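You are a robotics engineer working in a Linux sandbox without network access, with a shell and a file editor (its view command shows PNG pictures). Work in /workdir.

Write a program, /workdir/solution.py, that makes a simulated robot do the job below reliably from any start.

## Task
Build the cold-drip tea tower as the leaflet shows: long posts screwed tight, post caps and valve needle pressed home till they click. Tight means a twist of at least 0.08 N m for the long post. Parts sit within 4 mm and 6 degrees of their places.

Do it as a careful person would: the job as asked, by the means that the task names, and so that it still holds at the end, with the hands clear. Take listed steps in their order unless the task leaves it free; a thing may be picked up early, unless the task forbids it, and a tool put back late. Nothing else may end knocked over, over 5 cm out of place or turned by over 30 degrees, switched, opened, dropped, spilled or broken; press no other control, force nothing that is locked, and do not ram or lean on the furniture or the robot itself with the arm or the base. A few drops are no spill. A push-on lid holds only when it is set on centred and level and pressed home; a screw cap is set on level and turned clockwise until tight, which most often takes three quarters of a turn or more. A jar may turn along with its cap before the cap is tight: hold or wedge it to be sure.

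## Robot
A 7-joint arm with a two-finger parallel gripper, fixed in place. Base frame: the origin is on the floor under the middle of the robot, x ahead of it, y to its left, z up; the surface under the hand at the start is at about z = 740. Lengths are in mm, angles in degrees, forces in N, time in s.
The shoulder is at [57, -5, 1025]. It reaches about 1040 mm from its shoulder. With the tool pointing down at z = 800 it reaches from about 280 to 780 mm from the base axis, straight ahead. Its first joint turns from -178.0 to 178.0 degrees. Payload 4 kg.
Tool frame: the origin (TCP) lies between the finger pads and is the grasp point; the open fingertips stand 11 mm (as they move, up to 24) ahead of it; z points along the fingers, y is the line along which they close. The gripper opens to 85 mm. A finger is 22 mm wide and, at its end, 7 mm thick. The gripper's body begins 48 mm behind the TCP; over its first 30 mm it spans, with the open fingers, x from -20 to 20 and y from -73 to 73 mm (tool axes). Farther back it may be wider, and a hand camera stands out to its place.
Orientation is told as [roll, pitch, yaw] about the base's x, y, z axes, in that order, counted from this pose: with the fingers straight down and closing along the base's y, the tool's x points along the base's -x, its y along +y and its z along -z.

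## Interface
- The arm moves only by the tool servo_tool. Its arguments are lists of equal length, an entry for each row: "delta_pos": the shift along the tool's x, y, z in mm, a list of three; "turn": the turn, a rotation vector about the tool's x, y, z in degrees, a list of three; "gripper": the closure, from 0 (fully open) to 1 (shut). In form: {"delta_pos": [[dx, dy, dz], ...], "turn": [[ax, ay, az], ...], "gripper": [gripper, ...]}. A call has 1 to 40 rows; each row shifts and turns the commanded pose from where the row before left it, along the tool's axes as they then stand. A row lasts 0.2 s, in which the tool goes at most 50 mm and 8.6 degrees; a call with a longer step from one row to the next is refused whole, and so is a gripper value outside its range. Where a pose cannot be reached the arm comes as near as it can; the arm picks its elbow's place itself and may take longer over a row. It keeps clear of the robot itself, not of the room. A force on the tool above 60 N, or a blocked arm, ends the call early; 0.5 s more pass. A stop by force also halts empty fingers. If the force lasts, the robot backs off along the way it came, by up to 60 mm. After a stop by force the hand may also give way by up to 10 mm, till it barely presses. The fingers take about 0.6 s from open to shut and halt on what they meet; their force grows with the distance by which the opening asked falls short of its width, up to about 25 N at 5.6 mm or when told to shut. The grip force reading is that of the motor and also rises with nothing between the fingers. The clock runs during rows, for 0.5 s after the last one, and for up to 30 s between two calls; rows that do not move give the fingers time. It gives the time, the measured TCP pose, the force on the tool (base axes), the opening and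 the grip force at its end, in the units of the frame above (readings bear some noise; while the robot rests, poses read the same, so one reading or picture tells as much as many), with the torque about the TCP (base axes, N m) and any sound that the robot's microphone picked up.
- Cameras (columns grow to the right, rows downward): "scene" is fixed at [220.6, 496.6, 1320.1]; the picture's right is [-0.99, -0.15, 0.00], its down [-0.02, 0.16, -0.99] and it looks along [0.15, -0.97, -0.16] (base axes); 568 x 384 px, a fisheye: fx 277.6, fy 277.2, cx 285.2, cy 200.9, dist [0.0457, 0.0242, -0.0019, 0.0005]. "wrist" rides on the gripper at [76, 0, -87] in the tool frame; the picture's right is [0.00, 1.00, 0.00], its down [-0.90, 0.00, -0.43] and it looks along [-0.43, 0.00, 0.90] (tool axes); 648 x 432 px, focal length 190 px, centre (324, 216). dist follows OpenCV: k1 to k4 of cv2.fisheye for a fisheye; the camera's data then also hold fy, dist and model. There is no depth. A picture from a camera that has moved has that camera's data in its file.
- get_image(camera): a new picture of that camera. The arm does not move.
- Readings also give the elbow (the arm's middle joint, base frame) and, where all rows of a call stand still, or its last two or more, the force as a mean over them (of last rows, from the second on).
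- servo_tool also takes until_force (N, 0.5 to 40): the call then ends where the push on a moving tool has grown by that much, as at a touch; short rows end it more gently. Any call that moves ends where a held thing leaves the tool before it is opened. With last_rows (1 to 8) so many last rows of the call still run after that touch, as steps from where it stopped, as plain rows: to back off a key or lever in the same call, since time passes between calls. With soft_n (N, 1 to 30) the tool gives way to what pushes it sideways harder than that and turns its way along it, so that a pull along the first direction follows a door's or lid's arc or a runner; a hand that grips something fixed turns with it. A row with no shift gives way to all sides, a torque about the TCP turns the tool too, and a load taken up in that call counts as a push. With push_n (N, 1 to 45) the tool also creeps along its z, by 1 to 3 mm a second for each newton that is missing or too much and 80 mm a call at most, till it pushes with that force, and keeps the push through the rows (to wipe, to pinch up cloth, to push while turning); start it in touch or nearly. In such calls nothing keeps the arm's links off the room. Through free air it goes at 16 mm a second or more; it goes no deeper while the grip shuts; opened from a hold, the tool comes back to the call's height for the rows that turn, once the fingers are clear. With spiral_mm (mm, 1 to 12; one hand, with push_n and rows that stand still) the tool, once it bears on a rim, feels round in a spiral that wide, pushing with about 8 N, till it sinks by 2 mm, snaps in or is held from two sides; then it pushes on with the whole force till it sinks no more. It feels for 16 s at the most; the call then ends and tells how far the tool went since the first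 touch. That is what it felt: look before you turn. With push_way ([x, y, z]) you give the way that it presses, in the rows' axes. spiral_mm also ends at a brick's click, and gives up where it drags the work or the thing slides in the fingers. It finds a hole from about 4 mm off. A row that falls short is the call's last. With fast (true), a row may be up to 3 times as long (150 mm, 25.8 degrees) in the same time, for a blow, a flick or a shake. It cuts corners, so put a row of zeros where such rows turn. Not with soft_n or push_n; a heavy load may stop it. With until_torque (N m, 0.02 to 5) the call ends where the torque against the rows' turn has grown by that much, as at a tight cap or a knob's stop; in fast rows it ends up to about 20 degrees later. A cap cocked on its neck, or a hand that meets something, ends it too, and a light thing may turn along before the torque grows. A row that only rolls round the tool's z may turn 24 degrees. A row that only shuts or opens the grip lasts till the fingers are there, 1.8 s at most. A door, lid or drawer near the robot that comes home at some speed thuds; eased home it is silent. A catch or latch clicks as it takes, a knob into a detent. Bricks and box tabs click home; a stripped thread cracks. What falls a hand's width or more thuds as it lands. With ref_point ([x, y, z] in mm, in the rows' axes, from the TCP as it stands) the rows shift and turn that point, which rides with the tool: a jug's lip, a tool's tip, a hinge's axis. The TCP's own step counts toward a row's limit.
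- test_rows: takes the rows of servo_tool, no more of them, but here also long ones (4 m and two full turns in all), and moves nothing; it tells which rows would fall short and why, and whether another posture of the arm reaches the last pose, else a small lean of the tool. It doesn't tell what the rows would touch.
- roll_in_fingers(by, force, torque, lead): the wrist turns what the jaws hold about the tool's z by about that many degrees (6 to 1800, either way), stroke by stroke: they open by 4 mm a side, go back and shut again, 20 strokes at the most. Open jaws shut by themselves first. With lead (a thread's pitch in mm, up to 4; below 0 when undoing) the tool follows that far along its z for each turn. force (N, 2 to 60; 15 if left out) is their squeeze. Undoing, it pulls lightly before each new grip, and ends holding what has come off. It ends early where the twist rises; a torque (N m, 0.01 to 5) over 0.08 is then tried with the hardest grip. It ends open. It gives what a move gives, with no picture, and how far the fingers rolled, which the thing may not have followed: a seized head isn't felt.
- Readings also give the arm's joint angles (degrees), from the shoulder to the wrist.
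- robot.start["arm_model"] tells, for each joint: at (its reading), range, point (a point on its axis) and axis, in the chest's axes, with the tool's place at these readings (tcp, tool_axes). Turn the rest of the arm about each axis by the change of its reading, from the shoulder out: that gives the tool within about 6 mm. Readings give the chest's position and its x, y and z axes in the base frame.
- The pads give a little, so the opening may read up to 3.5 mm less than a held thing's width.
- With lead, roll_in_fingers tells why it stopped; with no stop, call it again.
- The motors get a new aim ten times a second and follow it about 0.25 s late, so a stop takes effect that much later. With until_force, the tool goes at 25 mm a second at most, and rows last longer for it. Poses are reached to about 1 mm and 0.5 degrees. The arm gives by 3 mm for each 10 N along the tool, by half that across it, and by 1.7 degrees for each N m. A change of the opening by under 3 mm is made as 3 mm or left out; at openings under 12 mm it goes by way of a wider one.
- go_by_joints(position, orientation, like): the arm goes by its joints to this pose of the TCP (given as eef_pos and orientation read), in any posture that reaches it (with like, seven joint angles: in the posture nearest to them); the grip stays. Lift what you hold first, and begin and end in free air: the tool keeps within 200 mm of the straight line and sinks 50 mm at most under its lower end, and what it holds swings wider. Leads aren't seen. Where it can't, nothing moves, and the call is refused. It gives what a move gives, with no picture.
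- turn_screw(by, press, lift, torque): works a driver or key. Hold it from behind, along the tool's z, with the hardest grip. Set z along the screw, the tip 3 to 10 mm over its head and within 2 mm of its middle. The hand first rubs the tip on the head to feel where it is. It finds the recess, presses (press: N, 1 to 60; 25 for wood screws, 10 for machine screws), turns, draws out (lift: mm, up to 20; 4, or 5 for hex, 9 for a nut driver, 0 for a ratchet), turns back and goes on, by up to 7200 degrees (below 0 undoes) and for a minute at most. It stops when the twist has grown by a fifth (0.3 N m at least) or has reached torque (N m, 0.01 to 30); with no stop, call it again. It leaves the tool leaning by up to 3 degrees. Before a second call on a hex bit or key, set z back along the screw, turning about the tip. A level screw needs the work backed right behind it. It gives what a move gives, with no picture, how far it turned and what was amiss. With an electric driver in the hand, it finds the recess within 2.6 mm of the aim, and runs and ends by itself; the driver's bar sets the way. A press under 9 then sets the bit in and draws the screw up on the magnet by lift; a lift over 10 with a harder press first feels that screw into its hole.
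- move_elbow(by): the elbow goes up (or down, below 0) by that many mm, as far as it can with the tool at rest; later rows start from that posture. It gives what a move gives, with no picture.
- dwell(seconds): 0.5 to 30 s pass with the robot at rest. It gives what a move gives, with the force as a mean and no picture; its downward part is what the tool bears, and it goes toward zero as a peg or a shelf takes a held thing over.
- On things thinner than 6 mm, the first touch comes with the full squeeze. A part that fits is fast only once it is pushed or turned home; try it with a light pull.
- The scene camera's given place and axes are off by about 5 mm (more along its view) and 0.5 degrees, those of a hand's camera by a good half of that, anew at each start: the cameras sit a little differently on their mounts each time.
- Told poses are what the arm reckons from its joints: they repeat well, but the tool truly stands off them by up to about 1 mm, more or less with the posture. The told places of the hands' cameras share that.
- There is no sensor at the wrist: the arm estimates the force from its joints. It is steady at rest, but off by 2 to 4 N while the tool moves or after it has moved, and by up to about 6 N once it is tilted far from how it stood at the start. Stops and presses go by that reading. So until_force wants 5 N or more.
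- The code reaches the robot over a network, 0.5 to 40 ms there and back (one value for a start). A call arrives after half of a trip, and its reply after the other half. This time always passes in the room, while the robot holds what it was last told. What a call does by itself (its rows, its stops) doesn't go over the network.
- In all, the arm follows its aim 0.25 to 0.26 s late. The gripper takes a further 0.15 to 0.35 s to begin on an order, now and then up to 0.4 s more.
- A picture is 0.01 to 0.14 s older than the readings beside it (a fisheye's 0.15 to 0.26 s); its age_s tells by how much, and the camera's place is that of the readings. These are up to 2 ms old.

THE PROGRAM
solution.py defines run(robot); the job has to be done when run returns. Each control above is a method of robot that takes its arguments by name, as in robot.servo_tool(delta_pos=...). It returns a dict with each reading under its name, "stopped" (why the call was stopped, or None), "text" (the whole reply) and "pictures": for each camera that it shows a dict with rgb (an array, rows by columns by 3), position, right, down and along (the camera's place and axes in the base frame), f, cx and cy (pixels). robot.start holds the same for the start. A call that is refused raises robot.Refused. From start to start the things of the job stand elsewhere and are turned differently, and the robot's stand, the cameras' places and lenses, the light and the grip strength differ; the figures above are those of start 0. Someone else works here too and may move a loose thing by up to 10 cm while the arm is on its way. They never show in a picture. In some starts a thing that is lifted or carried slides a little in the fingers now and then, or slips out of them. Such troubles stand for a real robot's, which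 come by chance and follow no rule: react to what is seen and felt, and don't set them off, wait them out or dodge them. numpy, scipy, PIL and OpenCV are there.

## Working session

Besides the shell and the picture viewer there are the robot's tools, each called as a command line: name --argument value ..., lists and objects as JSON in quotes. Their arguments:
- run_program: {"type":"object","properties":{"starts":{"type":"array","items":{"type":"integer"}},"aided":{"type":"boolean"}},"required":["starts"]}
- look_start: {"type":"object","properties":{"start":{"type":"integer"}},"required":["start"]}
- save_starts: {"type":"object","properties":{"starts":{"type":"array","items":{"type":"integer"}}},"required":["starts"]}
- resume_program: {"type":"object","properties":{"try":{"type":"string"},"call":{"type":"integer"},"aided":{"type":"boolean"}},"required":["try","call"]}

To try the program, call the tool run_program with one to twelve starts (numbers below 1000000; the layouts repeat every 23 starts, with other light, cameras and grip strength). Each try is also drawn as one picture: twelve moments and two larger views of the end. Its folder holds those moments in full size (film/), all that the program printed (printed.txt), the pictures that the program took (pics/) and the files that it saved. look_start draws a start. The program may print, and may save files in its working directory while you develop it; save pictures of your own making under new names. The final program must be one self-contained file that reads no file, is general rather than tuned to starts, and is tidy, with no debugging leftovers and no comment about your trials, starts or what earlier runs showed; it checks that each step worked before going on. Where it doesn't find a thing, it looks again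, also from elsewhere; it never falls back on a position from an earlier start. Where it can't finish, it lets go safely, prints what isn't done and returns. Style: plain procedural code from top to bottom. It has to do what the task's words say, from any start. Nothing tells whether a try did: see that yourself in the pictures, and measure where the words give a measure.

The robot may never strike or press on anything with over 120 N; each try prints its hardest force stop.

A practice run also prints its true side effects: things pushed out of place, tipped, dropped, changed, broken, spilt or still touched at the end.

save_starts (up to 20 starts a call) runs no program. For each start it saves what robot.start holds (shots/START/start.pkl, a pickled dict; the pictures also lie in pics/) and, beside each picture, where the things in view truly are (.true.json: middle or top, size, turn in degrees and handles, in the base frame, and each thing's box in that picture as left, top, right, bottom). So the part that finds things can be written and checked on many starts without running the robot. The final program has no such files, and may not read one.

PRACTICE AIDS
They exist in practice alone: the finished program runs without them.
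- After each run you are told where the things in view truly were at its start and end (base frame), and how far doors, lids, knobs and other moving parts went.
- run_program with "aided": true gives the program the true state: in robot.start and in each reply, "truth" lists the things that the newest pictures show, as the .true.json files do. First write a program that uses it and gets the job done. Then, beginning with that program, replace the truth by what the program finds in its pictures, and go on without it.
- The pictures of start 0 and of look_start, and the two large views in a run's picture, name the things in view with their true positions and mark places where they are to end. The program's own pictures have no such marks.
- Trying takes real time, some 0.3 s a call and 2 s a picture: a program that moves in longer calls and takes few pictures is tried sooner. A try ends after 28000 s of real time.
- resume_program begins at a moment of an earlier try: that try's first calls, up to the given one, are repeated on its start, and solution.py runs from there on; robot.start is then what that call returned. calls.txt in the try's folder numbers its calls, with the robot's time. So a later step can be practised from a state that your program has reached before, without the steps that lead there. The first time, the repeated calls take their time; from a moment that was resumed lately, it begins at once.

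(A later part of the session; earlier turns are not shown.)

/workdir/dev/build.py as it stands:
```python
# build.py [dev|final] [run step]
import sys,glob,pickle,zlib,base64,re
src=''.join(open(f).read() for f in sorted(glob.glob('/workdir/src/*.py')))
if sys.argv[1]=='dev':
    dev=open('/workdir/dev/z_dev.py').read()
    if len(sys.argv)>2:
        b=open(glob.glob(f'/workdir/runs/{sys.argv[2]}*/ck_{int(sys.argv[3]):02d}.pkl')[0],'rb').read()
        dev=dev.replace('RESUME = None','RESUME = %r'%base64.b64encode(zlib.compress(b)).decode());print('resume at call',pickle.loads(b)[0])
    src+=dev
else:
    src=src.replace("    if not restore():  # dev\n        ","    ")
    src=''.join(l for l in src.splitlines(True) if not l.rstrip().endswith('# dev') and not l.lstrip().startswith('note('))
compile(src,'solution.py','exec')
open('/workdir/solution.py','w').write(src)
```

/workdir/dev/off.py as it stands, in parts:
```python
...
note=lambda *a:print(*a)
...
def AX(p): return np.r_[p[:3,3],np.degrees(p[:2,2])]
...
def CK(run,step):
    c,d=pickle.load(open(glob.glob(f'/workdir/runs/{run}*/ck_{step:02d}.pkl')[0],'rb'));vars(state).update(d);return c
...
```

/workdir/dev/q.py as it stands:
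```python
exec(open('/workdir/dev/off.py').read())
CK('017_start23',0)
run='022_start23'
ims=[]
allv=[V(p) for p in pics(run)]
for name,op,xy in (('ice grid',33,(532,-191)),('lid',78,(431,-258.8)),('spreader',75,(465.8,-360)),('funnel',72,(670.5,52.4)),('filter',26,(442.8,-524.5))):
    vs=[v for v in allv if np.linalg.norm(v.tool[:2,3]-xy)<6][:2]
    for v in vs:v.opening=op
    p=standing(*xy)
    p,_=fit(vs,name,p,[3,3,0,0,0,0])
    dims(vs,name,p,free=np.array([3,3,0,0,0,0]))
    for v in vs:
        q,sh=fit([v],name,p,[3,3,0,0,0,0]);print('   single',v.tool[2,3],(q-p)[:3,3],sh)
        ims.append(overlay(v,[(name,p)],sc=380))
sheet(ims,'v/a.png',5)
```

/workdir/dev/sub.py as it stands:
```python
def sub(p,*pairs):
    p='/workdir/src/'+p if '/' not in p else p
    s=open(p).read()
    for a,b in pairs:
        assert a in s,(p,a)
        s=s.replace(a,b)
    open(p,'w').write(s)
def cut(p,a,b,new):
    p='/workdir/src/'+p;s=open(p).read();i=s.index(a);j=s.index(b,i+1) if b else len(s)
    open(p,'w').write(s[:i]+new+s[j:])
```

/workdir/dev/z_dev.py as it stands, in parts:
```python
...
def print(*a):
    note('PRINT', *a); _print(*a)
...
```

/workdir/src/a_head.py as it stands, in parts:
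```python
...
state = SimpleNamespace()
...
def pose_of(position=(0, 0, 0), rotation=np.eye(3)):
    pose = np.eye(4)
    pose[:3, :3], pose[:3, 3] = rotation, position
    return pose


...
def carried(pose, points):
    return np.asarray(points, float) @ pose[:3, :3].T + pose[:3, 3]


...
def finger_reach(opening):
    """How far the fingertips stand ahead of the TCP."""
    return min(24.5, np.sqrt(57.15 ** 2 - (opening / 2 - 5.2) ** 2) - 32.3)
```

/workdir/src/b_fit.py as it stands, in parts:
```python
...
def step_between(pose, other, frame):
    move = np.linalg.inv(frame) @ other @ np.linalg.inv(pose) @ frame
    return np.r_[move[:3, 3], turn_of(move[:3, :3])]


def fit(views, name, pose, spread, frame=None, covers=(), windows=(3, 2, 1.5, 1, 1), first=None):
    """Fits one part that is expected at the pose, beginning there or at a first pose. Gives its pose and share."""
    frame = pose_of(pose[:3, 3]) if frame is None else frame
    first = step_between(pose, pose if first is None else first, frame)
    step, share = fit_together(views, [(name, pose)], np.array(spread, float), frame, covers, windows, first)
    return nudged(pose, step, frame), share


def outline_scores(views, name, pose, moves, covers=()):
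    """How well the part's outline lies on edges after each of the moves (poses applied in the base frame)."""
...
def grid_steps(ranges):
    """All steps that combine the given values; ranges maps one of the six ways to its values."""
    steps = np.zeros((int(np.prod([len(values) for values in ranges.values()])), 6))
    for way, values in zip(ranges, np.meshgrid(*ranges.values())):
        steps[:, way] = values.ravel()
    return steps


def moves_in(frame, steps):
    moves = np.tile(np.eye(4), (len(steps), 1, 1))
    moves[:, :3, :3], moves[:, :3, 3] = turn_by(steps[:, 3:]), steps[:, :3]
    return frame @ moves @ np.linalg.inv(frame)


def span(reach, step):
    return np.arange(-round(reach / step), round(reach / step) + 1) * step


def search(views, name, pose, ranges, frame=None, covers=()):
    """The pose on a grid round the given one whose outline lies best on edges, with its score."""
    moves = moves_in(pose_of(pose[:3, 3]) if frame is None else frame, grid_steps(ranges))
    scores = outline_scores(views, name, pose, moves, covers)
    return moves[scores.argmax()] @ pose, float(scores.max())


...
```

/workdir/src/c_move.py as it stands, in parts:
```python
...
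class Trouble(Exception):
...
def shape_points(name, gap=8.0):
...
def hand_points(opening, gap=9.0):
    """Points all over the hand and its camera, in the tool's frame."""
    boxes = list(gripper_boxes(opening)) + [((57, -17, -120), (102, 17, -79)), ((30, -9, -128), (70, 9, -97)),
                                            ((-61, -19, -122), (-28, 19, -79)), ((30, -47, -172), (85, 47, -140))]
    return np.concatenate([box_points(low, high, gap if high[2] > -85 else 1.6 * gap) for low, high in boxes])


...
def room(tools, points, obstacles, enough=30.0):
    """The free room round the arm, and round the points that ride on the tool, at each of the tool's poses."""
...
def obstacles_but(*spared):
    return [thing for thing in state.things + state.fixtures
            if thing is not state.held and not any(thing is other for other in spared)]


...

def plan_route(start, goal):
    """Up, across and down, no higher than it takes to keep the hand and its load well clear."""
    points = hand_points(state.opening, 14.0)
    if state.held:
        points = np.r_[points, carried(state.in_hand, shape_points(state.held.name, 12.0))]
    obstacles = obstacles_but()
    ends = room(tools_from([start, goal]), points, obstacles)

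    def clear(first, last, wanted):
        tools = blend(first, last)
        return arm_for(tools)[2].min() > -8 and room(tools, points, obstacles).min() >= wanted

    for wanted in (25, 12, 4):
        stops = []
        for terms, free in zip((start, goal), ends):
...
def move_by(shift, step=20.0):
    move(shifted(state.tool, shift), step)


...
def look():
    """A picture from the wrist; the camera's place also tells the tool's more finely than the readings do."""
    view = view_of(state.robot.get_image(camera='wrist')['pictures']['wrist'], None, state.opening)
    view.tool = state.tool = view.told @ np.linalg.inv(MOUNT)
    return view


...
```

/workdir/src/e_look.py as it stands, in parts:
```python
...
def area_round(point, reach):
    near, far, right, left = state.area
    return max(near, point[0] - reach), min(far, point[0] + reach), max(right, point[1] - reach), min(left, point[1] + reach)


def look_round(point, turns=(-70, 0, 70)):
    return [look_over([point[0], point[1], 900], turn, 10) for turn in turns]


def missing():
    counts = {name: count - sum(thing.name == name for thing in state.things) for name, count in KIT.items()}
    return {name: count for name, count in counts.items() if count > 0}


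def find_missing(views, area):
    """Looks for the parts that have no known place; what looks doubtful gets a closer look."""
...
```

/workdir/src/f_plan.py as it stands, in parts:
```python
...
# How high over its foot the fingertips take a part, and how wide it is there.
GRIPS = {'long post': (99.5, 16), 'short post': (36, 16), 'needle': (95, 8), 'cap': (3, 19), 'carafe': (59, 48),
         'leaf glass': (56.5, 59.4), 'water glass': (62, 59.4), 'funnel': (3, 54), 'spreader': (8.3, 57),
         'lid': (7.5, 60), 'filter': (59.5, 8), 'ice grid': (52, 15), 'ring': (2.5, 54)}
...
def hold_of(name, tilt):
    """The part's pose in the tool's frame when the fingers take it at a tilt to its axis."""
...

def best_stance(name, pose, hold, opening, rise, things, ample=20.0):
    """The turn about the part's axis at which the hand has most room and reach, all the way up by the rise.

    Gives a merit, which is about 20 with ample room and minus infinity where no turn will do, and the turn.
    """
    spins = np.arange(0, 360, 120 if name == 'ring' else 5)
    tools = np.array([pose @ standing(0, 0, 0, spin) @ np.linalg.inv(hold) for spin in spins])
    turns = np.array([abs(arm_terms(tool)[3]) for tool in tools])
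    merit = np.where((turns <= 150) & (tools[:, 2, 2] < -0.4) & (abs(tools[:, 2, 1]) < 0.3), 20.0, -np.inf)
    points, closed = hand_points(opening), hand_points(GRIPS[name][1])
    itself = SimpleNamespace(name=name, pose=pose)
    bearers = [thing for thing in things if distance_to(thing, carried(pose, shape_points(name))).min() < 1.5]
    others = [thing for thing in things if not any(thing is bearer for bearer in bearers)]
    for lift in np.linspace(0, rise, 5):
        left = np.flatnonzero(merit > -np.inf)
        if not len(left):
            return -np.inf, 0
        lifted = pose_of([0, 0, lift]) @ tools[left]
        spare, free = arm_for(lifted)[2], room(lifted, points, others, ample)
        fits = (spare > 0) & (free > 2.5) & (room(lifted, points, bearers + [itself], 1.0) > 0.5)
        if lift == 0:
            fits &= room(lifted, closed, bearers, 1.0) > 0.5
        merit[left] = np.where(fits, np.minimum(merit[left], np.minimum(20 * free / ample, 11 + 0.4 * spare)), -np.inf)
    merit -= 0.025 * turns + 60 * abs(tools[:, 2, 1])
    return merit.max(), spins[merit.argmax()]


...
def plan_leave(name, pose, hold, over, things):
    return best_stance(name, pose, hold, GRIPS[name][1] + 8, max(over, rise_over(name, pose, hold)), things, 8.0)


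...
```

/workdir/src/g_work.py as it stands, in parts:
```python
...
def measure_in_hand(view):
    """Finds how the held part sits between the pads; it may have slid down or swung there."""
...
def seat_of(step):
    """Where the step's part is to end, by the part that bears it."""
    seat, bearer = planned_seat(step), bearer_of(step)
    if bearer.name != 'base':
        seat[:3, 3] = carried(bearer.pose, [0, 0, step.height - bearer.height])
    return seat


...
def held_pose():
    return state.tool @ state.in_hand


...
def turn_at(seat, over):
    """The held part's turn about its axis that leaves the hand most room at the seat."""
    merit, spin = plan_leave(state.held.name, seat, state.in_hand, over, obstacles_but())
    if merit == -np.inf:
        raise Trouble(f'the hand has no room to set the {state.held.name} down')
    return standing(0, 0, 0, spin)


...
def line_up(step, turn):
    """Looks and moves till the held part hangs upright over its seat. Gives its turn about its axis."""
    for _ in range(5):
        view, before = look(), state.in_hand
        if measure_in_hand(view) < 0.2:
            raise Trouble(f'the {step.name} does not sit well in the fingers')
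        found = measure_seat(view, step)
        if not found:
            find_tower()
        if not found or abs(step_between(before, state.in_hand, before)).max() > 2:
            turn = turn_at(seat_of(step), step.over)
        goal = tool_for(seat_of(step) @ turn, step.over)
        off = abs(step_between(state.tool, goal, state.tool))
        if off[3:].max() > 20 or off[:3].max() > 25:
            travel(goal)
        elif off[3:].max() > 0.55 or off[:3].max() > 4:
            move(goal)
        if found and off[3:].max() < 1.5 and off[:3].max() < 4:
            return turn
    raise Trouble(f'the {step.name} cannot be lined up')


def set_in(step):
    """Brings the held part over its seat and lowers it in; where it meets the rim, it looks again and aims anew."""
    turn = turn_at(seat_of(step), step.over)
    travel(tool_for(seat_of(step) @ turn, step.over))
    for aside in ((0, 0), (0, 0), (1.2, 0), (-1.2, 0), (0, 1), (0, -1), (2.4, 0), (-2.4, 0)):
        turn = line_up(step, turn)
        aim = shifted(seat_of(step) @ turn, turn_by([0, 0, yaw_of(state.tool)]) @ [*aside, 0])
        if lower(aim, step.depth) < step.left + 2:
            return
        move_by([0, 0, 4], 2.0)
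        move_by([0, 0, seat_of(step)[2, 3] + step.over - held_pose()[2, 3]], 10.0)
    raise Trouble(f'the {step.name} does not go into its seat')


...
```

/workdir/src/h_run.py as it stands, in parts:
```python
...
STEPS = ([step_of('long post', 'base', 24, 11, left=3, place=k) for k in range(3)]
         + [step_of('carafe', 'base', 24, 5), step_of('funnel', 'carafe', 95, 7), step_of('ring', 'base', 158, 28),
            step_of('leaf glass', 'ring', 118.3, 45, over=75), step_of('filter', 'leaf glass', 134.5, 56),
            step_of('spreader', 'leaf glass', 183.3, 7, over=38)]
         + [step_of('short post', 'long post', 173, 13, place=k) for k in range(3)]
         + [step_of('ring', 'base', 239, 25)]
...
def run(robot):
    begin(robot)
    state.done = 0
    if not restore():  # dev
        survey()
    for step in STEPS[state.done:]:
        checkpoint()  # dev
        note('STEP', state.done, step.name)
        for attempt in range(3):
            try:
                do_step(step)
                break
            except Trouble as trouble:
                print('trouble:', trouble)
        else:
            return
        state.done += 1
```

```bash
cd /workdir; grep -n "^def \|^# ---" src/f_plan.py src/g_work.py src/e_look.py | cut -c1-70 | head -60; cut -c1-190 runs/023_start46/log.txt | sed -n '28,200p'
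```

```text
src/f_plan.py:3:# ----------------------------------------------------
src/f_plan.py:12:def hold_of(name, tilt):
src/f_plan.py:21:def holds_of(name):
src/f_plan.py:31:def best_stance(name, pose, hold, opening, rise, thin
src/f_plan.py:58:def top_of(name, pose):
src/f_plan.py:62:def rise_over(name, pose, hold):
src/f_plan.py:68:def plan_take(name, pose, hold, things):
src/f_plan.py:79:def plan_leave(name, pose, hold, over, things):
src/f_plan.py:83:def plan_carry(name, pose, seat, over, things):
src/g_work.py:3:# ----------------------------------------------------
src/g_work.py:5:def grip_on(part, way):
src/g_work.py:9:def take_hold(part, way):
src/g_work.py:51:def measure_in_hand(view):
src/g_work.py:70:# ---------------------------------------------------
src/g_work.py:72:def tower():
src/g_work.py:76:def measure_tower(view, point):
src/g_work.py:89:def find_tower():
src/g_work.py:104:def planned_seat(step):
src/g_work.py:110:def bearer_of(step):
src/g_work.py:114:def seat_of(step):
src/g_work.py:122:def measure_seat(view, step):
src/g_work.py:135:def held_pose():
src/g_work.py:139:def tool_for(seat, above=0.0):
src/g_work.py:143:def turn_at(seat, over):
src/g_work.py:151:def lower(seat, depth):
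src/g_work.py:166:def line_up(step, turn):
src/g_work.py:188:def set_in(step):
src/g_work.py:202:def release():
src/g_work.py:209:def draw_back(part):
src/g_work.py:215:def set_down(spot):
src/g_work.py:228:def screw_tight():
src/g_work.py:238:def press(way, force):
src/g_work.py:248:def press_with_fingertips(part):
src/g_work.py:258:def check_seated(part, step):
src/e_look.py:3:# ----------------------------------------------------
src/e_look.py:5:def look_over(point, turn=0.0, tilt=0.0):
src/e_look.py:19:def look_down(x, y, tilt=0.0, z=960.0):
src/e_look.py:23:def sweep():
src/e_look.py:30:def mark_edges(views):
src/e_look.py:38:def area_round(point, reach):
src/e_look.py:43:def look_round(point, turns=(-70, 0, 70)):
src/e_look.py:47:def missing():
src/e_look.py:52:def find_missing(views, area):
src/e_look.py:62:def find_everywhere():
src/e_look.py:75:def survey():
src/e_look.py:104:def covers_near(point, reach=260.0):
src/e_look.py:111:def covers_of(thing):
src/e_look.py:115:def find_again(lost, point):
src/e_look.py:123:def gone_from(view, point):
[79]   roll [490.0, -101.2, 887.5] None ['chest position: [-0.1, 0.1, 1025.1]', 'chest axes: [[1.0, 0.0, 0.0], [0.0, 1.0, 0.0], [0.0, 0.0, 1.0]]', 'fingers rolled: 930.0', 'strokes: 6']
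[80]     STOP the twist at the wrist rose to the torque asked for
[80]   roll [490.4, -100.9, 886.9] the twist at the wrist rose to the torque asked for ['chest axes: [[1.0, 0.0, 0.0], [0.0, 1.0, 0.0], [0.0, 0.0, 1.0]]', 'fingers rolled: 154.0', 'strokes: 
[83]   tower [-0.18 -0.32  0.16 -0.01  0.11 -0.01] 0.83
[83]   seated [-0.25 -0.23 -0.03  0.    0.38  0.  ] 0.69 tight [ 0.1  -0.05] 0.72 off seat [0.31 0.26]
[83] STEP 2 long post
[83]   way [574.95 382.95 746.     0.     0.  ] merit 19.96 open 34 tilt 0.0 terms [ 36.64 641.74 870.    -1.64   0.     0.  ]
[86]   hover [-0.83 -2.4  -0.  ] 0.79
[89]   close [-0.09 -0.41 -0.  ] 0.89 off [-0.65  0.72  0.76 -0.06 -0.03  0.01]
[91]   width 15.7
[91]   in hand [-0.03 -0.   -0.1  -0.   -0.    0.  ]
[95]   held [ 0.01  0.01  0.01  0.08  0.05 -0.  ] 0.78 free [-0.51 -0.01  0.71  0.08  0.32 -0.  ] 0.76
[95]   tower [ 0.38  0.06  0.08 -0.01 -0.03 -0.11] 0.76
[98]     at 14 [ 0.07  0.74  0.02 -0.34 -0.22  0.06]
[101]     short 2.62 [0.09 0.26] [-0.3, 1.0, 2.3] [-0.32, 0.0, 0.17]
[102]   roll [588.8, -43.9, 888.8] None ['chest position: [-0.1, 0.1, 1025.1]', 'chest axes: [[1.0, 0.0, 0.0], [0.0, 1.0, 0.0], [0.0, 0.0, 1.0]]', 'fingers rolled: 920.0', 'strokes: 6']
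[103]     STOP the twist at the wrist rose to the torque asked for
[103]   roll [588.7, -44.8, 888.2] the twist at the wrist rose to the torque asked for ['chest axes: [[1.0, 0.0, 0.0], [0.0, 1.0, 0.0], [0.0, 0.0, 1.0]]', 'fingers rolled: 143.0', 'strokes: 
[106]   tower [-0.5   0.09 -0.39 -0.    0.03  0.28] 0.91
[106]   seated [-0.23  0.71 -0.01 -0.12  0.1   0.  ] 0.88 tight [-0.12  0.75] 0.86 off seat [0.39 0.34]
[106] STEP 3 carafe
[106]   way [ 765.4  -147.65  740.     -0.      0.  ] merit -0.9 open 66 tilt 10.0 terms [ -11.89  719.72  822.25 -138.11    6.68   -7.44]
[109]   hover [-0.77 -2.04  0.  ] 0.91
[112]   close [-0.1  -0.13  0.  ] 0.6 off [-0.72 -1.28 -0.21 -0.14 -0.09 -0.35]
[114]   width 47.7
[114]   in hand [ 0.36  0.    0.1   0.    0.2  -0.  ]
[116]     STOP stopped in row 4: the held thing left the tool; the commanded pose is now the measured one
[116] PRINT trouble: the carafe slipped out of the fingers
[116]   way [ 765.33 -150.81  795.7    -0.09   -0.05] merit -0.9 open 66 tilt 10.0 terms [ -12.13  720.06  877.95 -148.27    5.33   -8.58]
[119]   faint carafe 0.13
[119] gone ['carafe'] 0.17
[125] found again [('carafe', array([ 769.49, -155.48,  740.  ,    0.  ,   -0.  ]), np.float64(0.93))]
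[125] PRINT trouble: something was moved
[125]   way [ 769.49 -155.48  740.      0.     -0.  ] merit -0.9 open 66 tilt 10.0 terms [ -12.42  725.29  822.25 -142.58    6.08   -7.94]
[128]   hover [ 0.61 -0.23  0.  ] 0.94
[131]   close [0.39 0.28 0.  ] 0.58 off [-0.64  0.15  0.41 -0.    0.11 -0.22]
[132]   width 47.7
[132]   in hand [-0.2   0.    0.51  0.    0.2   0.  ]
[136]   held [ 0.19  0.11 -0.74  0.07 -0.31 -0.  ] 0.43 free [ 0.51  0.21 -1.22  0.11 -0.48 -0.  ] 0.44
[136]   tower [ 0.29 -0.12 -0.06 -0.06  0.04 -0.13] 0.88
[139]     at 8 [ 0.76  0.26  0.23  0.37  0.08 -0.05]
[141]     short 0.43 [ 0.   -0.57] [-1.5, -1.0, 1.7] [0.03, 0.12, 0.33]
[145]   tower [ 0.   -0.31 -0.12 -0.01  0.02 -0.01] 0.85
[145]   seated [-0.8  -1.45  1.85 -0.2  -0.56 -0.  ] 0.64 tight [ 0.04 -0.1 ] 0.56 off seat [ 0.04 -0.36]
[145] STEP 4 funnel
[145]   way [670.19  54.86 740.     0.    -0.  ] merit 13.61 open 72 tilt 0.0 terms [  5.14 612.65 763.53  -0.14   0.    -0.  ]
[148]   hover [-0.78 -2.22 -0.  ] 0.7
[151]   close [ 0.09 -0.26  0.  ] 0.87 off [ 0.87  0.16  0.74 -0.02  0.28 -0.01]
[153]   width 52.0
[153]   in hand [-0.56 -0.   -0.52 -0.    0.3  -0.  ]
[157]   held [ 0.51  0.08  0.25  0.02 -0.32 -0.  ] 0.9 free [ 0.29  0.08  0.48  0.02 -0.74  0.  ] 0.89
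[157]   tower [-0.17  0.26  0.11  0.05 -0.01 -0.01] 0.74
[157]   bearer [-0.18 -0.04] 0.52
[160]     at 10 [ 0.88  0.14 -0.4   0.41 -0.14  0.03]
[162]     short -0.2 [ 0.18 -0.26] [0.1, -0.2, 2.1] [-0.07, 0.13, 0.21]
[166]   tower [-0.19 -0.03 -0.23 -0.   -0.03  0.07] 0.77
[166]   bearer [ 0.09 -0.41] 0.32
[166]   seated [-0.58  0.6  -0.69 -0.39 -0.98  0.  ] 0.84 tight [-0.74  0.12] 0.8 off seat [-0.37 -0.11]
[166] STEP 5 ring
[166]   way [400.68 168.71 740.    -0.    -0.  ] merit 19.0 open 72 tilt 0.0 terms [ 19.59 353.59 763.03 -28.19   0.    -0.  ]
[169]   hover [-0.34 -0.54  0.  ] 0.94
[172]   close [-0.26 -0.13 -0.  ] 0.94 off [-0.51  0.22 -0.9  -0.16 -0.06  0.1 ]
[174]   width 53.1
[174]   in hand [-0.09 -0.    0.07  0.   -0.    0.  ]
[178]   held [ 0.48  0.06 -0.05  0.31 -0.11 -0.12] 0.94 free [ 0.73  0.04 -0.05  0.31 -0.17 -0.39] 0.93
[178]   tower [ 0.67  0.21  0.19  0.03 -0.04 -0.27] 0.81
[181]     at 31 [ 0.25  0.02 -0.09  0.12  0.42  0.14]
[184]     short 0.4 [-0.06 -0.28] [0.8, -0.6, 1.6] [0.08, 0.06, 0.36]
[188]   tower [-0.82 -0.23  0.83  0.1  -0.17  0.3 ] 0.81
[188]   seated [-0.61  0.11 -0.21  0.03  0.21 -0.01] 0.93 tight [-0.54  0.06] 0.93 off seat [ 0.15 -0.04]
[188] STEP 6 leaf glass
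[188]   way [ 588.51 -517.61  740.     -0.     -0.  ] merit 14.84 open 77.4 tilt 10.0 terms [-44.4  738.87 817.45  -0.6   -0.1  -10.  ]
[191]   hover [-1.54 -1.41 -0.  ] 0.9
[194]   close [ 0.03 -0.08 -0.  ] 0.69 off [ 0.18 -0.28  0.95  0.21 -0.48 -0.09]
[196]   width 58.9
[196]   in hand [-0.62  0.   -0.13  0.   -0.5  -0.  ]
[200]   held [-0.05 -0.01  0.28  0.08 -0.03  0.  ] 0.69 free [-0.08 -0.01  0.32  0.11 -0.06  0.  ] 0.69
[200]   tower [ 0.11 -0.25 -0.54  0.01 -0.04 -0.08] 0.83
[203]     at 48 [ 0.65 -0.38 -0.58  0.36 -0.2   0.27]
[206]     short -0.48 [ 1.13 -0.52] [0.4, 0.4, 3.4] [-0.12, 0.28, 0.19]
[210]   tower [-0.22  0.02 -0.14 -0.01  0.04  0.06] 0.76
[210]   seated [-1.13 -0.32 -0.84  0.01  0.09  0.  ] 0.76 tight [-0.8  -0.36] 0.77 off seat [ 0.59 -0.89]
[210] STEP 7 filter
[210]   way [ 443.09 -522.04  740.     -0.      0.  ] merit 19.66 open 26 tilt 0.0 terms [-53.73 647.52 824.    13.73   0.    -0.  ]
[213]   hover [-0.86 -2.21 -0.  ] 0.89
[216]   close [-0.6   0.17  0.  ] 0.97 off [ 0.29  0.27 -0.42  0.01 -0.09  0.16]
[217]   width 8.0
[217]   in hand [-0.15  0.   -0.6  -0.   -0.1   0.  ]
[221]   held [ 0.24  0.03  0.1  -0.04  0.05 -0.  ] 0.83 free [-0.92  0.08 -1.01 -0.03  1.62  0.  ] 0.75
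[221]   tower [ 0.53  0.19  0.26 -0.   -0.06 -0.01] 0.77
[221]   bearer [-0.06  0.02] 0.72
[224]     at 59 [ 0.25 -0.79  0.27  0.05 -0.06 -0.35]
[227]     short -2.33 [ 0.5  -0.41] [-1.4, -0.8, 7.6] [0.05, -0.05, 0.36]
[231]   tower [-0.34  0.15 -0.01 -0.01  0.05  0.01] 0.79
[231]   bearer [ 0.29 -0.11] 0.79
[231]   seated [ 0.4   0.22 -0.16  0.08  0.38  0.  ] 0.89 tight [0.37 0.19] 0.85 off seat [ 0.97 -0.26]
[231] STEP 8 spreader
[231]   way [ 465.27 -357.21  740.      0.     -0.  ] merit 19.97 open 75 tilt 0.0 terms [-41.39 540.22 768.18   1.39   0.     0.  ]
[234]   hover [-1.18 -1.47 -0.  ] 0.82
[237]   close [-0.32 -0.3   0.  ] 0.96 off [-0.12  1.36  1.43 -0.01 -0.14  0.06]
[239]   width 56.8
[239]   in hand [-0.59  0.   -0.89 -0.   -0.1   0.  ]
[241] PRINT trouble: the hand has no room to set the spreader down
[241] PRINT trouble: the hand has no room to set the spreader down
[241] PRINT trouble: the hand has no room to set the spreader down
[241] PRINT END done 8 cpu 76 time 702.5
```

```bash
cd /workdir && cut -c1-190 runs/023_start47/log.txt | grep -v "  tower\|  at \|hover\|width" | tail -42
```

```text
[46]   in hand [ 1.05 -0.   -0.7  -0.    0.22 -0.  ]
[51]   held [-0.25  0.18  0.35 -0.12 -0.38 -0.  ] 0.48 free [-1.12  0.26  0.31 -0.11  2.16 -0.  ] 0.53
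[56]     short -0.28 [-0.12 -0.91] [-1.9, 0.7, 2.6] [-0.12, -0.23, -0.11]
[59]   way [571.86 453.67 746.    -0.    -0.  ] merit 12.67 open 34 tilt 10.0 terms [ 41.67 682.86 871.54 -51.67  -7.84  -6.2 ]
[65]   close [-0.53 -0.39  0.  ] 0.81 off [-0.43  1.8  -0.58 -0.    0.18  0.18]
[67]   in hand [-0.59 -0.   -0.15  0.    0.1   0.  ]
[71]   held [ 0.47  0.14  0.39  0.08 -0.09  0.  ] 0.79 free [ 1.16  0.13 -0.28  0.1  -0.26  0.  ] 0.81
[77]     short 2.82 [-0.08 -0.48] [-1.6, 1.5, -0.4] [-0.3, -0.21, 0.1]
[86]   close [-0.19 -0.2   0.  ] 0.9 off [-0.95  1.44  0.15 -0.21  0.02  0.06]
[88]   in hand [ 0.15 -0.    0.22 -0.   -0.1   0.  ]
[89]   roll [531.0, 87.7, 888.6] None ['chest position: [0.0, -0.1, 1024.7]', 'chest axes: [[1.0, 0.0, 0.0], [0.0, 1.0, 0.0], [0.0, 0.0, 1.0]]', 'fingers rolled: 930.0', 'strokes: 6']
[90]     STOP the twist at the wrist rose to the torque asked for
[90]   roll [531.2, 87.9, 887.9] the twist at the wrist rose to the torque asked for ['chest axes: [[1.0, 0.0, 0.0], [0.0, 1.0, 0.0], [0.0, 0.0, 1.0]]', 'fingers rolled: 143.0', 'strokes: 3'
[93]   seated [ 0.44  0.05  0.04 -0.09  0.18 -0.  ] 0.92 tight [0.54 0.12] 0.92 off seat [0.44 0.29]
[93] STEP 1 long post
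[93]   way [522.59 462.02 746.    -0.     0.  ] merit 19.04 open 34 tilt 0.0 terms [ 44.96 653.8  870.   -34.96  -0.    -0.  ]
[99]   close [-0.58 -0.13 -0.  ] 0.86 off [ 0.13 -0.33 -0.26 -0.28  0.03 -0.4 ]
[100]   in hand [-0.02 -0.   -0.3  -0.   -0.1  -0.  ]
[104]   held [0.26 0.12 0.12 0.03 0.21 0.  ] 0.79 free [-0.1   0.12  9.11  0.05 -0.89  0.  ] 0.54
[110]     short 2.3 [-0.45 -0.54] [-1.5, 0.5, 0.5] [-0.24, -0.24, 0.29]
[111]   roll [530.7, -26.9, 888.6] None ['chest position: [0.0, -0.1, 1024.7]', 'chest axes: [[1.0, 0.0, 0.0], [0.0, 1.0, 0.0], [0.0, 0.0, 1.0]]', 'fingers rolled: 930.0', 'strokes: 6']
[112]     STOP the twist at the wrist rose to the torque asked for
[112]   roll [530.7, -27.0, 888.8] the twist at the wrist rose to the torque asked for ['chest axes: [[1.0, 0.0, 0.0], [0.0, 1.0, 0.0], [0.0, 0.0, 1.0]]', 'fingers rolled: 143.0', 'strokes: 
[115]   seated [-0.39  0.34 -0.24 -0.09  0.16  0.  ] 0.77 tight [-0.28  0.32] 0.76 off seat [0.2  0.28]
[115] STEP 2 long post
[115]   way [473.3  470.39 746.    -0.    -0.  ] merit 19.95 open 34 tilt 0.0 terms [ 48.7  626.17 870.     1.3   -0.    -0.  ]
[121]   close [-0.32 -0.47 -0.  ] 0.91 off [-0.56  0.14  0.38 -0.09  0.14  0.01]
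[122]   in hand [-0.5 -0.   0.5  0.  -0.3 -0. ]
[126]   held [ 0.04  0.1  -0.06  0.23  0.16  0.  ] 0.82 free [ 0.16  0.1  -0.2   0.27  0.21  0.  ] 0.83
[132]     short 2.93 [ 0.6  -0.48] [-0.2, 2.0, 0.0] [-0.56, -0.05, 0.33]
[133]   roll [630.3, 30.5, 890.0] None ['chest position: [0.0, -0.1, 1024.7]', 'chest axes: [[1.0, 0.0, 0.0], [0.0, 1.0, 0.0], [0.0, 0.0, 1.0]]', 'fingers rolled: 910.0', 'strokes: 6']
[134]     STOP the twist at the wrist rose to the torque asked for
[134]   roll [630.0, 30.6, 890.1] the twist at the wrist rose to the torque asked for ['chest axes: [[1.0, 0.0, 0.0], [0.0, 1.0, 0.0], [0.0, 0.0, 1.0]]', 'fingers rolled: 143.0', 'strokes: 3
[137]   seated [ 0.26 -0.36 -0.11 -0.3   0.15 -0.  ] 0.82 tight [ 0.38 -0.07] 0.81 off seat [0.51 0.39]
[137] STEP 3 carafe
[137]   way [754.95 -56.57 740.     0.     0.  ] merit -0.88 open 66 tilt 10.0 terms [ -4.55 696.82 822.25 109.55  -9.42  -3.35]
[143]   close [ 0.14 -0.62  0.  ] 0.58 off [-1.04  0.1  -0.29  0.    0.08  0.2 ]
[145]   in hand [ 1.12 -0.    0.27  0.    0.2   0.  ]
[147] PRINT trouble: the hand has no room to set the carafe down
[147] PRINT trouble: the hand has no room to set the carafe down
[147] PRINT trouble: the hand has no room to set the carafe down
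[147] PRINT END done 3 cpu 51 time 525.0
```

```bash
cd /workdir && python - <<'E'
exec(open('dev/sub.py').read())
cut('g_work.py',"def measure_in_hand(view):","# ------",'''def measure_in_hand(view, jammed=False):
    """Finds how the held part sits between the pads; it may have slid down or swung there, or been pushed up in a jam."""
    name, expected = state.held.name, held_pose()
    pads = state.tool @ pose_of([0, 0, finger_reach(state.opening) - 4])
    ring = name == 'ring'
    pose, share = fit([view], name, expected, [0.4, 0.3 + ring, 0.4, 0.3 if ring else 0.15, 0.3, 0.7 if ring else 0], pads, windows=(2, 1.5, 1, 1))
    steps = grid_steps({0: span(3, 1.5), 2: np.arange(-7.5 if jammed else 0, 21, 1.5), 4: span(18, 1.5)})
    steps[:, :3] = steps[:, :1] * [1, 0, 0] - steps[:, 2:3] * state.tool[2, :3] * [1, 0, 1]
    moves = moves_in(pads, steps)
    scores = outline_scores([view], name, expected, moves) - 0.006 * np.linalg.norm(steps * [3, 0, 0.5, 0, 1.5, 0], axis=1)
    slid, slid_share = fit([view], name, expected, [1.5, 0.4 + ring, 8, 0.7 if ring else 0.2, 3, 4 if ring else 0], pads,
                           windows=(2, 1.5, 1.5, 1, 1), first=moves[scores.argmax()] @ expected)
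    note('  held', step_between(expected, pose, pads), share, 'free', step_between(expected, slid, pads), slid_share)
    if slid_share > share + 0.08 + 0.012 * np.linalg.norm(step_between(pose, slid, pads) * [1, 1, 0.5, 1, 1.5, 1]):
        pose, share = slid, slid_share
        note('    SLID')
    state.in_hand = np.linalg.inv(state.tool) @ pose
    return share


''')
sub('g_work.py',("def line_up(step, turn):","def line_up(step, turn, jammed):"),("if measure_in_hand(view) < 0.2:","if measure_in_hand(view, jammed) < 0.2:"),
("""    for aside in ((0, 0), (0, 0), (1.2, 0), (-1.2, 0), (0, 1), (0, -1), (2.4, 0), (-2.4, 0)):
        turn = line_up(step, turn)""","""    for attempt, aside in enumerate(((0, 0), (0, 0), (1.2, 0), (-1.2, 0), (0, 1), (0, -1), (2.4, 0), (-2.4, 0))):
        turn = line_up(step, turn, attempt > 0)"""))
sub('h_run.py',("""        for attempt in range(3):
            try:
""","""        for attempt in range(4):
            try:
                if state.lost:
                    lost, state.lost = state.lost, None
                    note('LOST', lost.name, AX(lost.pose))
                    move_by([0, 0, 40])
                    look()
                    state.things = [thing for thing in state.things if thing is not lost]
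                    find_missing(look_round(lost.pose[:3, 3]), area_round(lost.pose[:3, 3], 240))
                    if missing():
                        print('not found again', missing())
                        return
"""),("'leaf glass', 134.5, 56","'leaf glass', 133, 57"))
sub('e_look.py',("hand_points(state.opening, 14.0)","riding_points()"))
sub('c_move.py',("""def plan_route(start, goal):
    \"\"\"Up, across and down, no higher than it takes to keep the hand and its load well clear.\"\"\"
    points = hand_points(state.opening, 14.0)
    if state.held:
        points = np.r_[points, carried(state.in_hand, shape_points(state.held.name, 12.0))]
    obstacles = obstacles_but()
""","""def riding_points():
    \"\"\"Points all over the hand and its load, in the tool's frame.\"\"\"
    points = hand_points(state.opening, 14.0)
    return np.r_[points, carried(state.in_hand, shape_points(state.held.name, 12.0))] if state.held else points


def plan_route(start, goal):
    \"\"\"Up, across and down, no higher than it takes to keep the hand and its load well clear.\"\"\"
    points, obstacles = riding_points(), obstacles_but()
"""))
sub('f_plan.py',("def best_stance(name, pose, hold, opening, rise, things, ample=20.0):","def best_stance(name, pose, hold, opening, rise, things, ample=20.0, margin=0.5):"),
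("(free > 2.5) & (room(lifted, points, bearers + [itself], 1.0) > 0.5)","(free > margin + 2) & (room(lifted, points, bearers + [itself], 1.0) > margin)"),
("room(lifted, closed, bearers, 1.0) > 0.5","room(lifted, closed, bearers, 1.0) > margin"),
("def plan_leave(name, pose, hold, over, things):","def plan_leave(name, pose, hold, over, things, margin=0.5):"),("things, 8.0)","things, 8.0, margin)"),
("'spreader': (8.3, 57)","'spreader': (8.8, 57)"))
sub('g_work.py',("plan_leave(state.held.name, seat, state.in_hand, over, obstacles_but())","plan_leave(state.held.name, seat, state.in_hand, over, obstacles_but(), margin=-1.5)"))
open('dev/q.py','w').write('''exec(open('/workdir/dev/off.py').read())
for run in ('023_start46','023_start47'):
  CK(run,3);state.opening=85
  part=[t for t in state.things if t.name=='carafe'][0]
  for h in (59,62,65,68):
    GRIPS['carafe']=(h,48)
    print(h,[(t,np.round(plan_leave('carafe',seat_of(STEPS[3]),hold_of('carafe',t),21,obstacles_but(part)),1).tolist()) for t in (0,10,-10,20,-20,32,-32,45)])
''')
E
python dev/q.py
```

```text
59 [(0, [-inf, 0.0]), (10, [-inf, 0.0]), (-10, [3.6, 215.0]), (20, [-inf, 0.0]), (-20, [6.6, 335.0]), (32, [-inf, 0.0]), (-32, [-inf, 0.0]), (45, [-inf, 0.0])]
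62 [(0, [8.2, 270.0]), (10, [-inf, 0.0]), (-10, [3.6, 215.0]), (20, [-inf, 0.0]), (-20, [13.3, 335.0]), (32, [-inf, 0.0]), (-32, [-inf, 0.0]), (45, [-inf, 0.0])]
65 [(0, [11.0, 270.0]), (10, [-inf, 0.0]), (-10, [3.6, 215.0]), (20, [-inf, 0.0]), (-20, [20.0, 325.0]), (32, [-inf, 0.0]), (-32, [-inf, 0.0]), (45, [-inf, 0.0])]
68 [(0, [12.0, 30.0]), (10, [-inf, 0.0]), (-10, [3.6, 215.0]), (20, [-inf, 0.0]), (-20, [20.0, 325.0]), (32, [-inf, 0.0]), (-32, [-inf, 0.0]), (45, [-inf, 0.0])]
59 [(0, [-inf, 0.0]), (10, [-inf, 0.0]), (-10, [3.6, 215.0]), (20, [-inf, 0.0]), (-20, [6.8, 335.0]), (32, [-inf, 0.0]), (-32, [-inf, 0.0]), (45, [-inf, 0.0])]
62 [(0, [8.0, 270.0]), (10, [-inf, 0.0]), (-10, [3.6, 215.0]), (20, [-inf, 0.0]), (-20, [13.5, 335.0]), (32, [-inf, 0.0]), (-32, [-inf, 0.0]), (45, [-inf, 0.0])]
65 [(0, [10.7, 30.0]), (10, [-inf, 0.0]), (-10, [3.6, 215.0]), (20, [-inf, 0.0]), (-20, [20.0, 335.0]), (32, [-inf, 0.0]), (-32, [-inf, 0.0]), (45, [-inf, 0.0])]
68 [(0, [12.7, 30.0]), (10, [-inf, 0.0]), (-10, [3.7, 215.0]), (20, [-inf, 0.0]), (-20, [20.0, 335.0]), (32, [-inf, 0.0]), (-32, [-inf, 0.0]), (45, [-inf, 0.0])]
```

```bash
cd /workdir && python - <<'E'
exec(open('dev/sub.py').read())
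sub('f_plan.py',("'carafe': (59, 48)","'carafe': (64, 48)"))
E
cat > dev/L.py <<'E'
# L.py runprefix [pattern]: digest of the logs
import sys,glob,re
for f in sorted(glob.glob(f'/workdir/runs/{sys.argv[1]}*/log.txt')):
    print('==',f.split('/')[-2]);step=''
    for l in open(f):
        l=re.sub(r' +',' ',l.rstrip())
        if 'STEP' in l: step=l.split('STEP ')[1];n=0
        w=l.split()[1] if len(l.split())>1 else ''
        show=w in('PRINT','LOST','gone','found','ASIDE','SOUND','faint','NOTE') and 'snap' not in l or w=='STOP' and 'twist' not in l
        if w=='held': held=l
        if w=='SLID': l=held+' SLID';show=True
        if w=='held' and float(l.split('free')[0].split()[-1])<.4 and float(l.split()[-1])<.5: show=True
        if w=='short' and float(l.split()[2])>(5 if re.search('post|cap|needle',step) else 1.8): show=True
        if w=='seated':
            v=re.findall(r'-?\d+\.\d*',l);v=[float(x) for x in v]
            if v[9]<.45 or max(abs(v[10]),abs(v[11]))>1.6: show=True
        if w=='tower' and 'found' not in l and float(l.split()[-1])<.5: show=True
        if len(sys.argv)>2 and re.search(sys.argv[2],step+' '+l): show=True
        if show: print('  ',step,'|',l[:170])
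E
python dev/build.py dev
```

```text
(no output)
```

run_program --starts '[46,47,48,49]' --aided true

```text
start 46: the program ran to its end; ended at 731 s after 297 calls; force stops 0; side effects: none; picture: runs/024_start46/film.png
truly, at the start (base frame, mm): tower base middle [523.0, -44.0, 757.0], turned -90.0 degrees; short post middle [465.0, 362.0, 791.0], turned 74.0 degrees; short post middle [513.0, 348.0, 791.0], turned 74.0 degrees; short post middle [561.0, 334.0, 791.0], turned 74.0 degrees; shelf ring middle [401.0, 168.0, 747.0], turned 111.0 degrees; shelf ring middle [627.0, 207.0, 747.0], turned 174.0 degrees; glass carafe middle [765.0, -150.0, 779.0], turned -96.0 degrees; carafe funnel middle [670.0, 52.0, 748.0], turned 20.0 degrees; short leaf glass middle [588.0, -520.0, 776.0], turned -136.0 degrees; tall water glass middle [801.0, -289.0, 787.0], turned 45.0 degrees; stemmed leaf filter middle [442.0, -525.0, 777.0], turned 58.0 degrees; drip spreader middle [464.0, -360.0, 748.0], turned 108.0 degrees; ice grid middle [531.0, -191.0, 773.0], turned 80.0 degrees; wooden lid middle [430.0, -258.0, 748.0], turned -175.0 degrees; long post middle [479.0, 408.0, 827.0], turned 74.0 degrees; post cap middle [672.0, -132.0, 750.0], turned 172.0 degrees
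truly, at the end (base frame, mm): tower base middle [523.0, -45.0, 757.0], turned -90.0 degrees; short post middle [491.0, -102.0, 959.0], turned 50.0 degrees; short post middle [640.0, 95.0, 748.0], turned -131.0 degrees; short post middle [490.0, 13.0, 959.0], turned 65.0 degrees; shelf ring middle [524.0, -45.0, 906.0], turned 150.0 degrees; shelf ring middle [627.0, 207.0, 747.0], turned 174.0 degrees; glass carafe middle [525.0, -45.0, 803.0], turned 34.0 degrees; tall water glass middle [801.0, -289.0, 787.0], turned 45.0 degrees; drip spreader middle [523.0, -45.0, 932.0], turned 137.0 degrees; ice grid middle [531.0, -191.0, 773.0], turned 80.0 degrees; wooden lid middle [430.0, -258.0, 748.0], turned -175.0 degrees; long post middle [589.0, -44.0, 845.0], turned 24.0 degrees; long post middle [490.0, 13.0, 845.0], turned 73.0 degrees; copper valve needle middle [417.0, 375.0, 805.0], turned 74.0 degrees; tea tower leaflet middle [847.0, 125.0, 873.0], turned -94.0 degrees; post block middle [496.0, 378.0, 755.0], turned -106.0 degrees
trouble: the short post slipped out of the fingers
not found again {'short post': 1}
END done 11 cpu 36 time 730.5

start 47: the program ran to its end; ended at 925 s after 431 calls; force stops 0; side effects: none; picture: runs/024_start47/film.png
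truly, at the start (base frame, mm): tower base middle [564.0, 30.0, 757.0], turned -90.0 degrees; short post middle [464.0, 425.0, 791.0], turned 80.0 degrees; short post middle [514.0, 416.0, 791.0], turned 80.0 degrees; short post middle [563.0, 408.0, 791.0], turned 80.0 degrees; shelf ring middle [457.0, 251.0, 747.0], turned 107.0 degrees; shelf ring middle [683.0, 272.0, 747.0], turned -96.0 degrees; glass carafe middle [754.0, -55.0, 779.0], turned 149.0 degrees; carafe funnel middle [394.0, 88.0, 748.0], turned -172.0 degrees; short leaf glass middle [777.0, -176.0, 776.0], turned -109.0 degrees; tall water glass middle [654.0, -478.0, 770.0], turned 1.0 degrees; stemmed leaf filter middle [492.0, -170.0, 777.0], turned -22.0 degrees; drip spreader middle [453.0, -285.0, 748.0], turned -107.0 degrees; ice grid middle [743.0, -377.0, 773.0], turned -102.0 degrees; wooden lid middle [393.0, -158.0, 748.0], turned 91.0 degrees; long post middle [472.0, 472.0, 827.0], turned 80.0 degrees; post cap middle [605.0, -176.0, 750.0], turned -90.0 degrees
truly, at the end (base frame, mm): tower base middle [565.0, 30.0, 757.0], turned -89.0 degrees; short post middle [531.0, 87.0, 959.0], turned 77.0 degrees; short post middle [631.0, 31.0, 959.0], turned 42.0 degrees; shelf ring middle [564.0, 30.0, 906.0], turned 151.0 degrees; shelf ring middle [565.0, 31.0, 987.0], turned -89.0 degrees; glass carafe middle [564.0, 31.0, 803.0], turned 161.0 degrees; carafe funnel middle [564.0, 30.0, 843.0], turned 174.0 degrees; short leaf glass middle [565.0, 31.0, 894.0], turned -93.0 degrees; tall water glass middle [384.0, -482.0, 768.0], turned -147.0 degrees; drip spreader middle [565.0, 31.0, 932.0], turned -72.0 degrees; ice grid middle [743.0, -377.0, 773.0], turned -102.0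 degrees; wooden lid middle [393.0, -158.0, 748.0], turned 91.0 degrees; long post middle [531.0, 87.0, 845.0], turned 81.0 degrees; post cap middle [532.0, -27.0, 1005.0], turned -55.0 degrees; long post middle [532.0, -27.0, 845.0], turned 67.0 degrees; post cap middle [631.0, 31.0, 1005.0], turned 144.0 degrees
trouble: there is no clear way for the arm
trouble: there is no clear way for the arm
trouble: there is no clear way for the arm
trouble: there is no clear way for the arm
END done 16 cpu 42 time 925.4

start 48: the program ran to its end; ended at 642 s after 236 calls; force stops 0; side effects: dt chamber is still touched; picture: runs/024_start48/film.png
truly, at the start (base frame, mm): tower base middle [400.0, -91.0, 757.0], turned -180.0 degrees; short post middle [510.0, 320.0, 791.0], turned 80.0 degrees; short post middle [559.0, 312.0, 791.0], turned 80.0 degrees; short post middle [608.0, 303.0, 791.0], turned 80.0 degrees; shelf ring middle [344.0, 154.0, 747.0], turned 110.0 degrees; shelf ring middle [562.0, 177.0, 747.0], turned 179.0 degrees; glass carafe middle [577.0, -74.0, 779.0], turned -45.0 degrees; carafe funnel middle [567.0, -246.0, 748.0], turned -158.0 degrees; short leaf glass middle [700.0, -158.0, 776.0], turned -130.0 degrees; tall water glass middle [759.0, -318.0, 787.0], turned 64.0 degrees; stemmed leaf filter middle [304.0, -518.0, 777.0], turned -42.0 degrees; drip spreader middle [337.0, -432.0, 748.0], turned -140.0 degrees; ice grid middle [507.0, -586.0, 773.0], turned 117.0 degrees; wooden lid middle [330.0, -272.0, 748.0], turned 44.0 degrees; long post middle [518.0, 368.0, 827.0], turned 80.0 degrees; post cap middle [348.0, -354.0, 750.0], turned -6.0 degrees
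truly, at the end (base frame, mm): tower base middle [400.0, -91.0, 757.0], turned -180.0 degrees; short post middle [510.0, 320.0, 791.0], turned 80.0 degrees; short post middle [559.0, 312.0, 791.0], turned 80.0 degrees; short post middle [608.0, 303.0, 791.0], turned 80.0 degrees; shelf ring middle [344.0, 154.0, 747.0], turned 110.0 degrees; shelf ring middle [400.0, -92.0, 906.0], turned 60.0 degrees; glass carafe middle [400.0, -92.0, 803.0], turned -64.0 degrees; short leaf glass middle [564.0, 79.0, 864.0], turned 100.0 degrees; tall water glass middle [759.0, -318.0, 787.0], turned 64.0 degrees; stemmed leaf filter middle [304.0, -518.0, 777.0], turned -42.0 degrees; drip spreader middle [337.0, -432.0, 748.0], turned -140.0 degrees; ice grid middle [507.0, -586.0, 773.0], turned 117.0 degrees; wooden lid middle [330.0, -272.0, 748.0], turned 44.0 degrees; long post middle [343.0, -58.0, 845.0], turned 64.0 degrees; post cap middle [348.0, -354.0, 750.0], turned -6.0 degrees; long post middle [400.0, -157.0, 845.0], turned 21.0 degrees
trouble: the leaf glass slipped out of the fingers
trouble: the leaf glass slipped out of the fingers
trouble: there is no clear way for the arm
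trouble: there is no clear way for the arm
END done 6 cpu 41 time 641.5

start 49: the program ran to its end; ended at 1114 s after 543 calls; force stops 0; side effects: none; picture: runs/024_start49/film.png
truly, at the start (base frame, mm): tower base middle [581.0, -85.0, 757.0], turned -92.0 degrees; short post middle [456.0, 308.0, 791.0], turned 103.0 degrees; short post middle [505.0, 320.0, 791.0], turned 103.0 degrees; short post middle [553.0, 331.0, 791.0], turned 103.0 degrees; shelf ring middle [443.0, 135.0, 747.0], turned 111.0 degrees; shelf ring middle [638.0, 157.0, 747.0], turned 164.0 degrees; glass carafe middle [485.0, -257.0, 779.0], turned 8.0 degrees; carafe funnel middle [383.0, -39.0, 748.0], turned 131.0 degrees; short leaf glass middle [688.0, -249.0, 776.0], turned -61.0 degrees; tall water glass middle [693.0, -571.0, 787.0], turned -22.0 degrees; stemmed leaf filter middle [526.0, -499.0, 777.0], turned 129.0 degrees; drip spreader middle [376.0, -301.0, 748.0], turned -25.0 degrees; ice grid middle [806.0, -227.0, 773.0], turned -99.0 degrees; wooden lid middle [474.0, -416.0, 748.0], turned 77.0 degrees; long post middle [445.0, 355.0, 827.0], turned 103.0 degrees; post cap middle [391.0, -169.0, 750.0], turned 43.0 degrees
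truly, at the end (base frame, mm): tower base middle [581.0, -85.0, 757.0], turned -92.0 degrees; short post middle [550.0, -27.0, 959.0], turned 67.0 degrees; shelf ring middle [582.0, -86.0, 906.0], turned 148.0 degrees; shelf ring middle [581.0, -86.0, 987.0], turned 148.0 degrees; glass carafe middle [580.0, -87.0, 803.0], turned -22.0 degrees; carafe funnel middle [580.0, -87.0, 843.0], turned 16.0 degrees; tall water glass middle [581.0, -87.0, 1003.0], turned 6.0 degrees; drip spreader middle [583.0, -88.0, 932.0], turned 8.0 degrees; ice grid middle [582.0, -88.0, 1031.0], turned -90.0 degrees; wooden lid middle [581.0, -88.0, 1052.0], turned 111.0 degrees; long post middle [647.0, -87.0, 845.0], turned 56.0 degrees; post cap middle [547.0, -142.0, 1005.0], turned 52.0 degrees; long post middle [550.0, -27.0, 845.0], turned 68.0 degrees; post cap middle [550.0, -28.0, 1005.0], turned 74.0 degrees; long post middle [546.0, -142.0, 845.0], turned 53.0 degrees; post cap middle [647.0, -88.0, 1005.0], turned 125.0 degrees
trouble: the cap was moved
END done 20 cpu 48 time 1114.2
```

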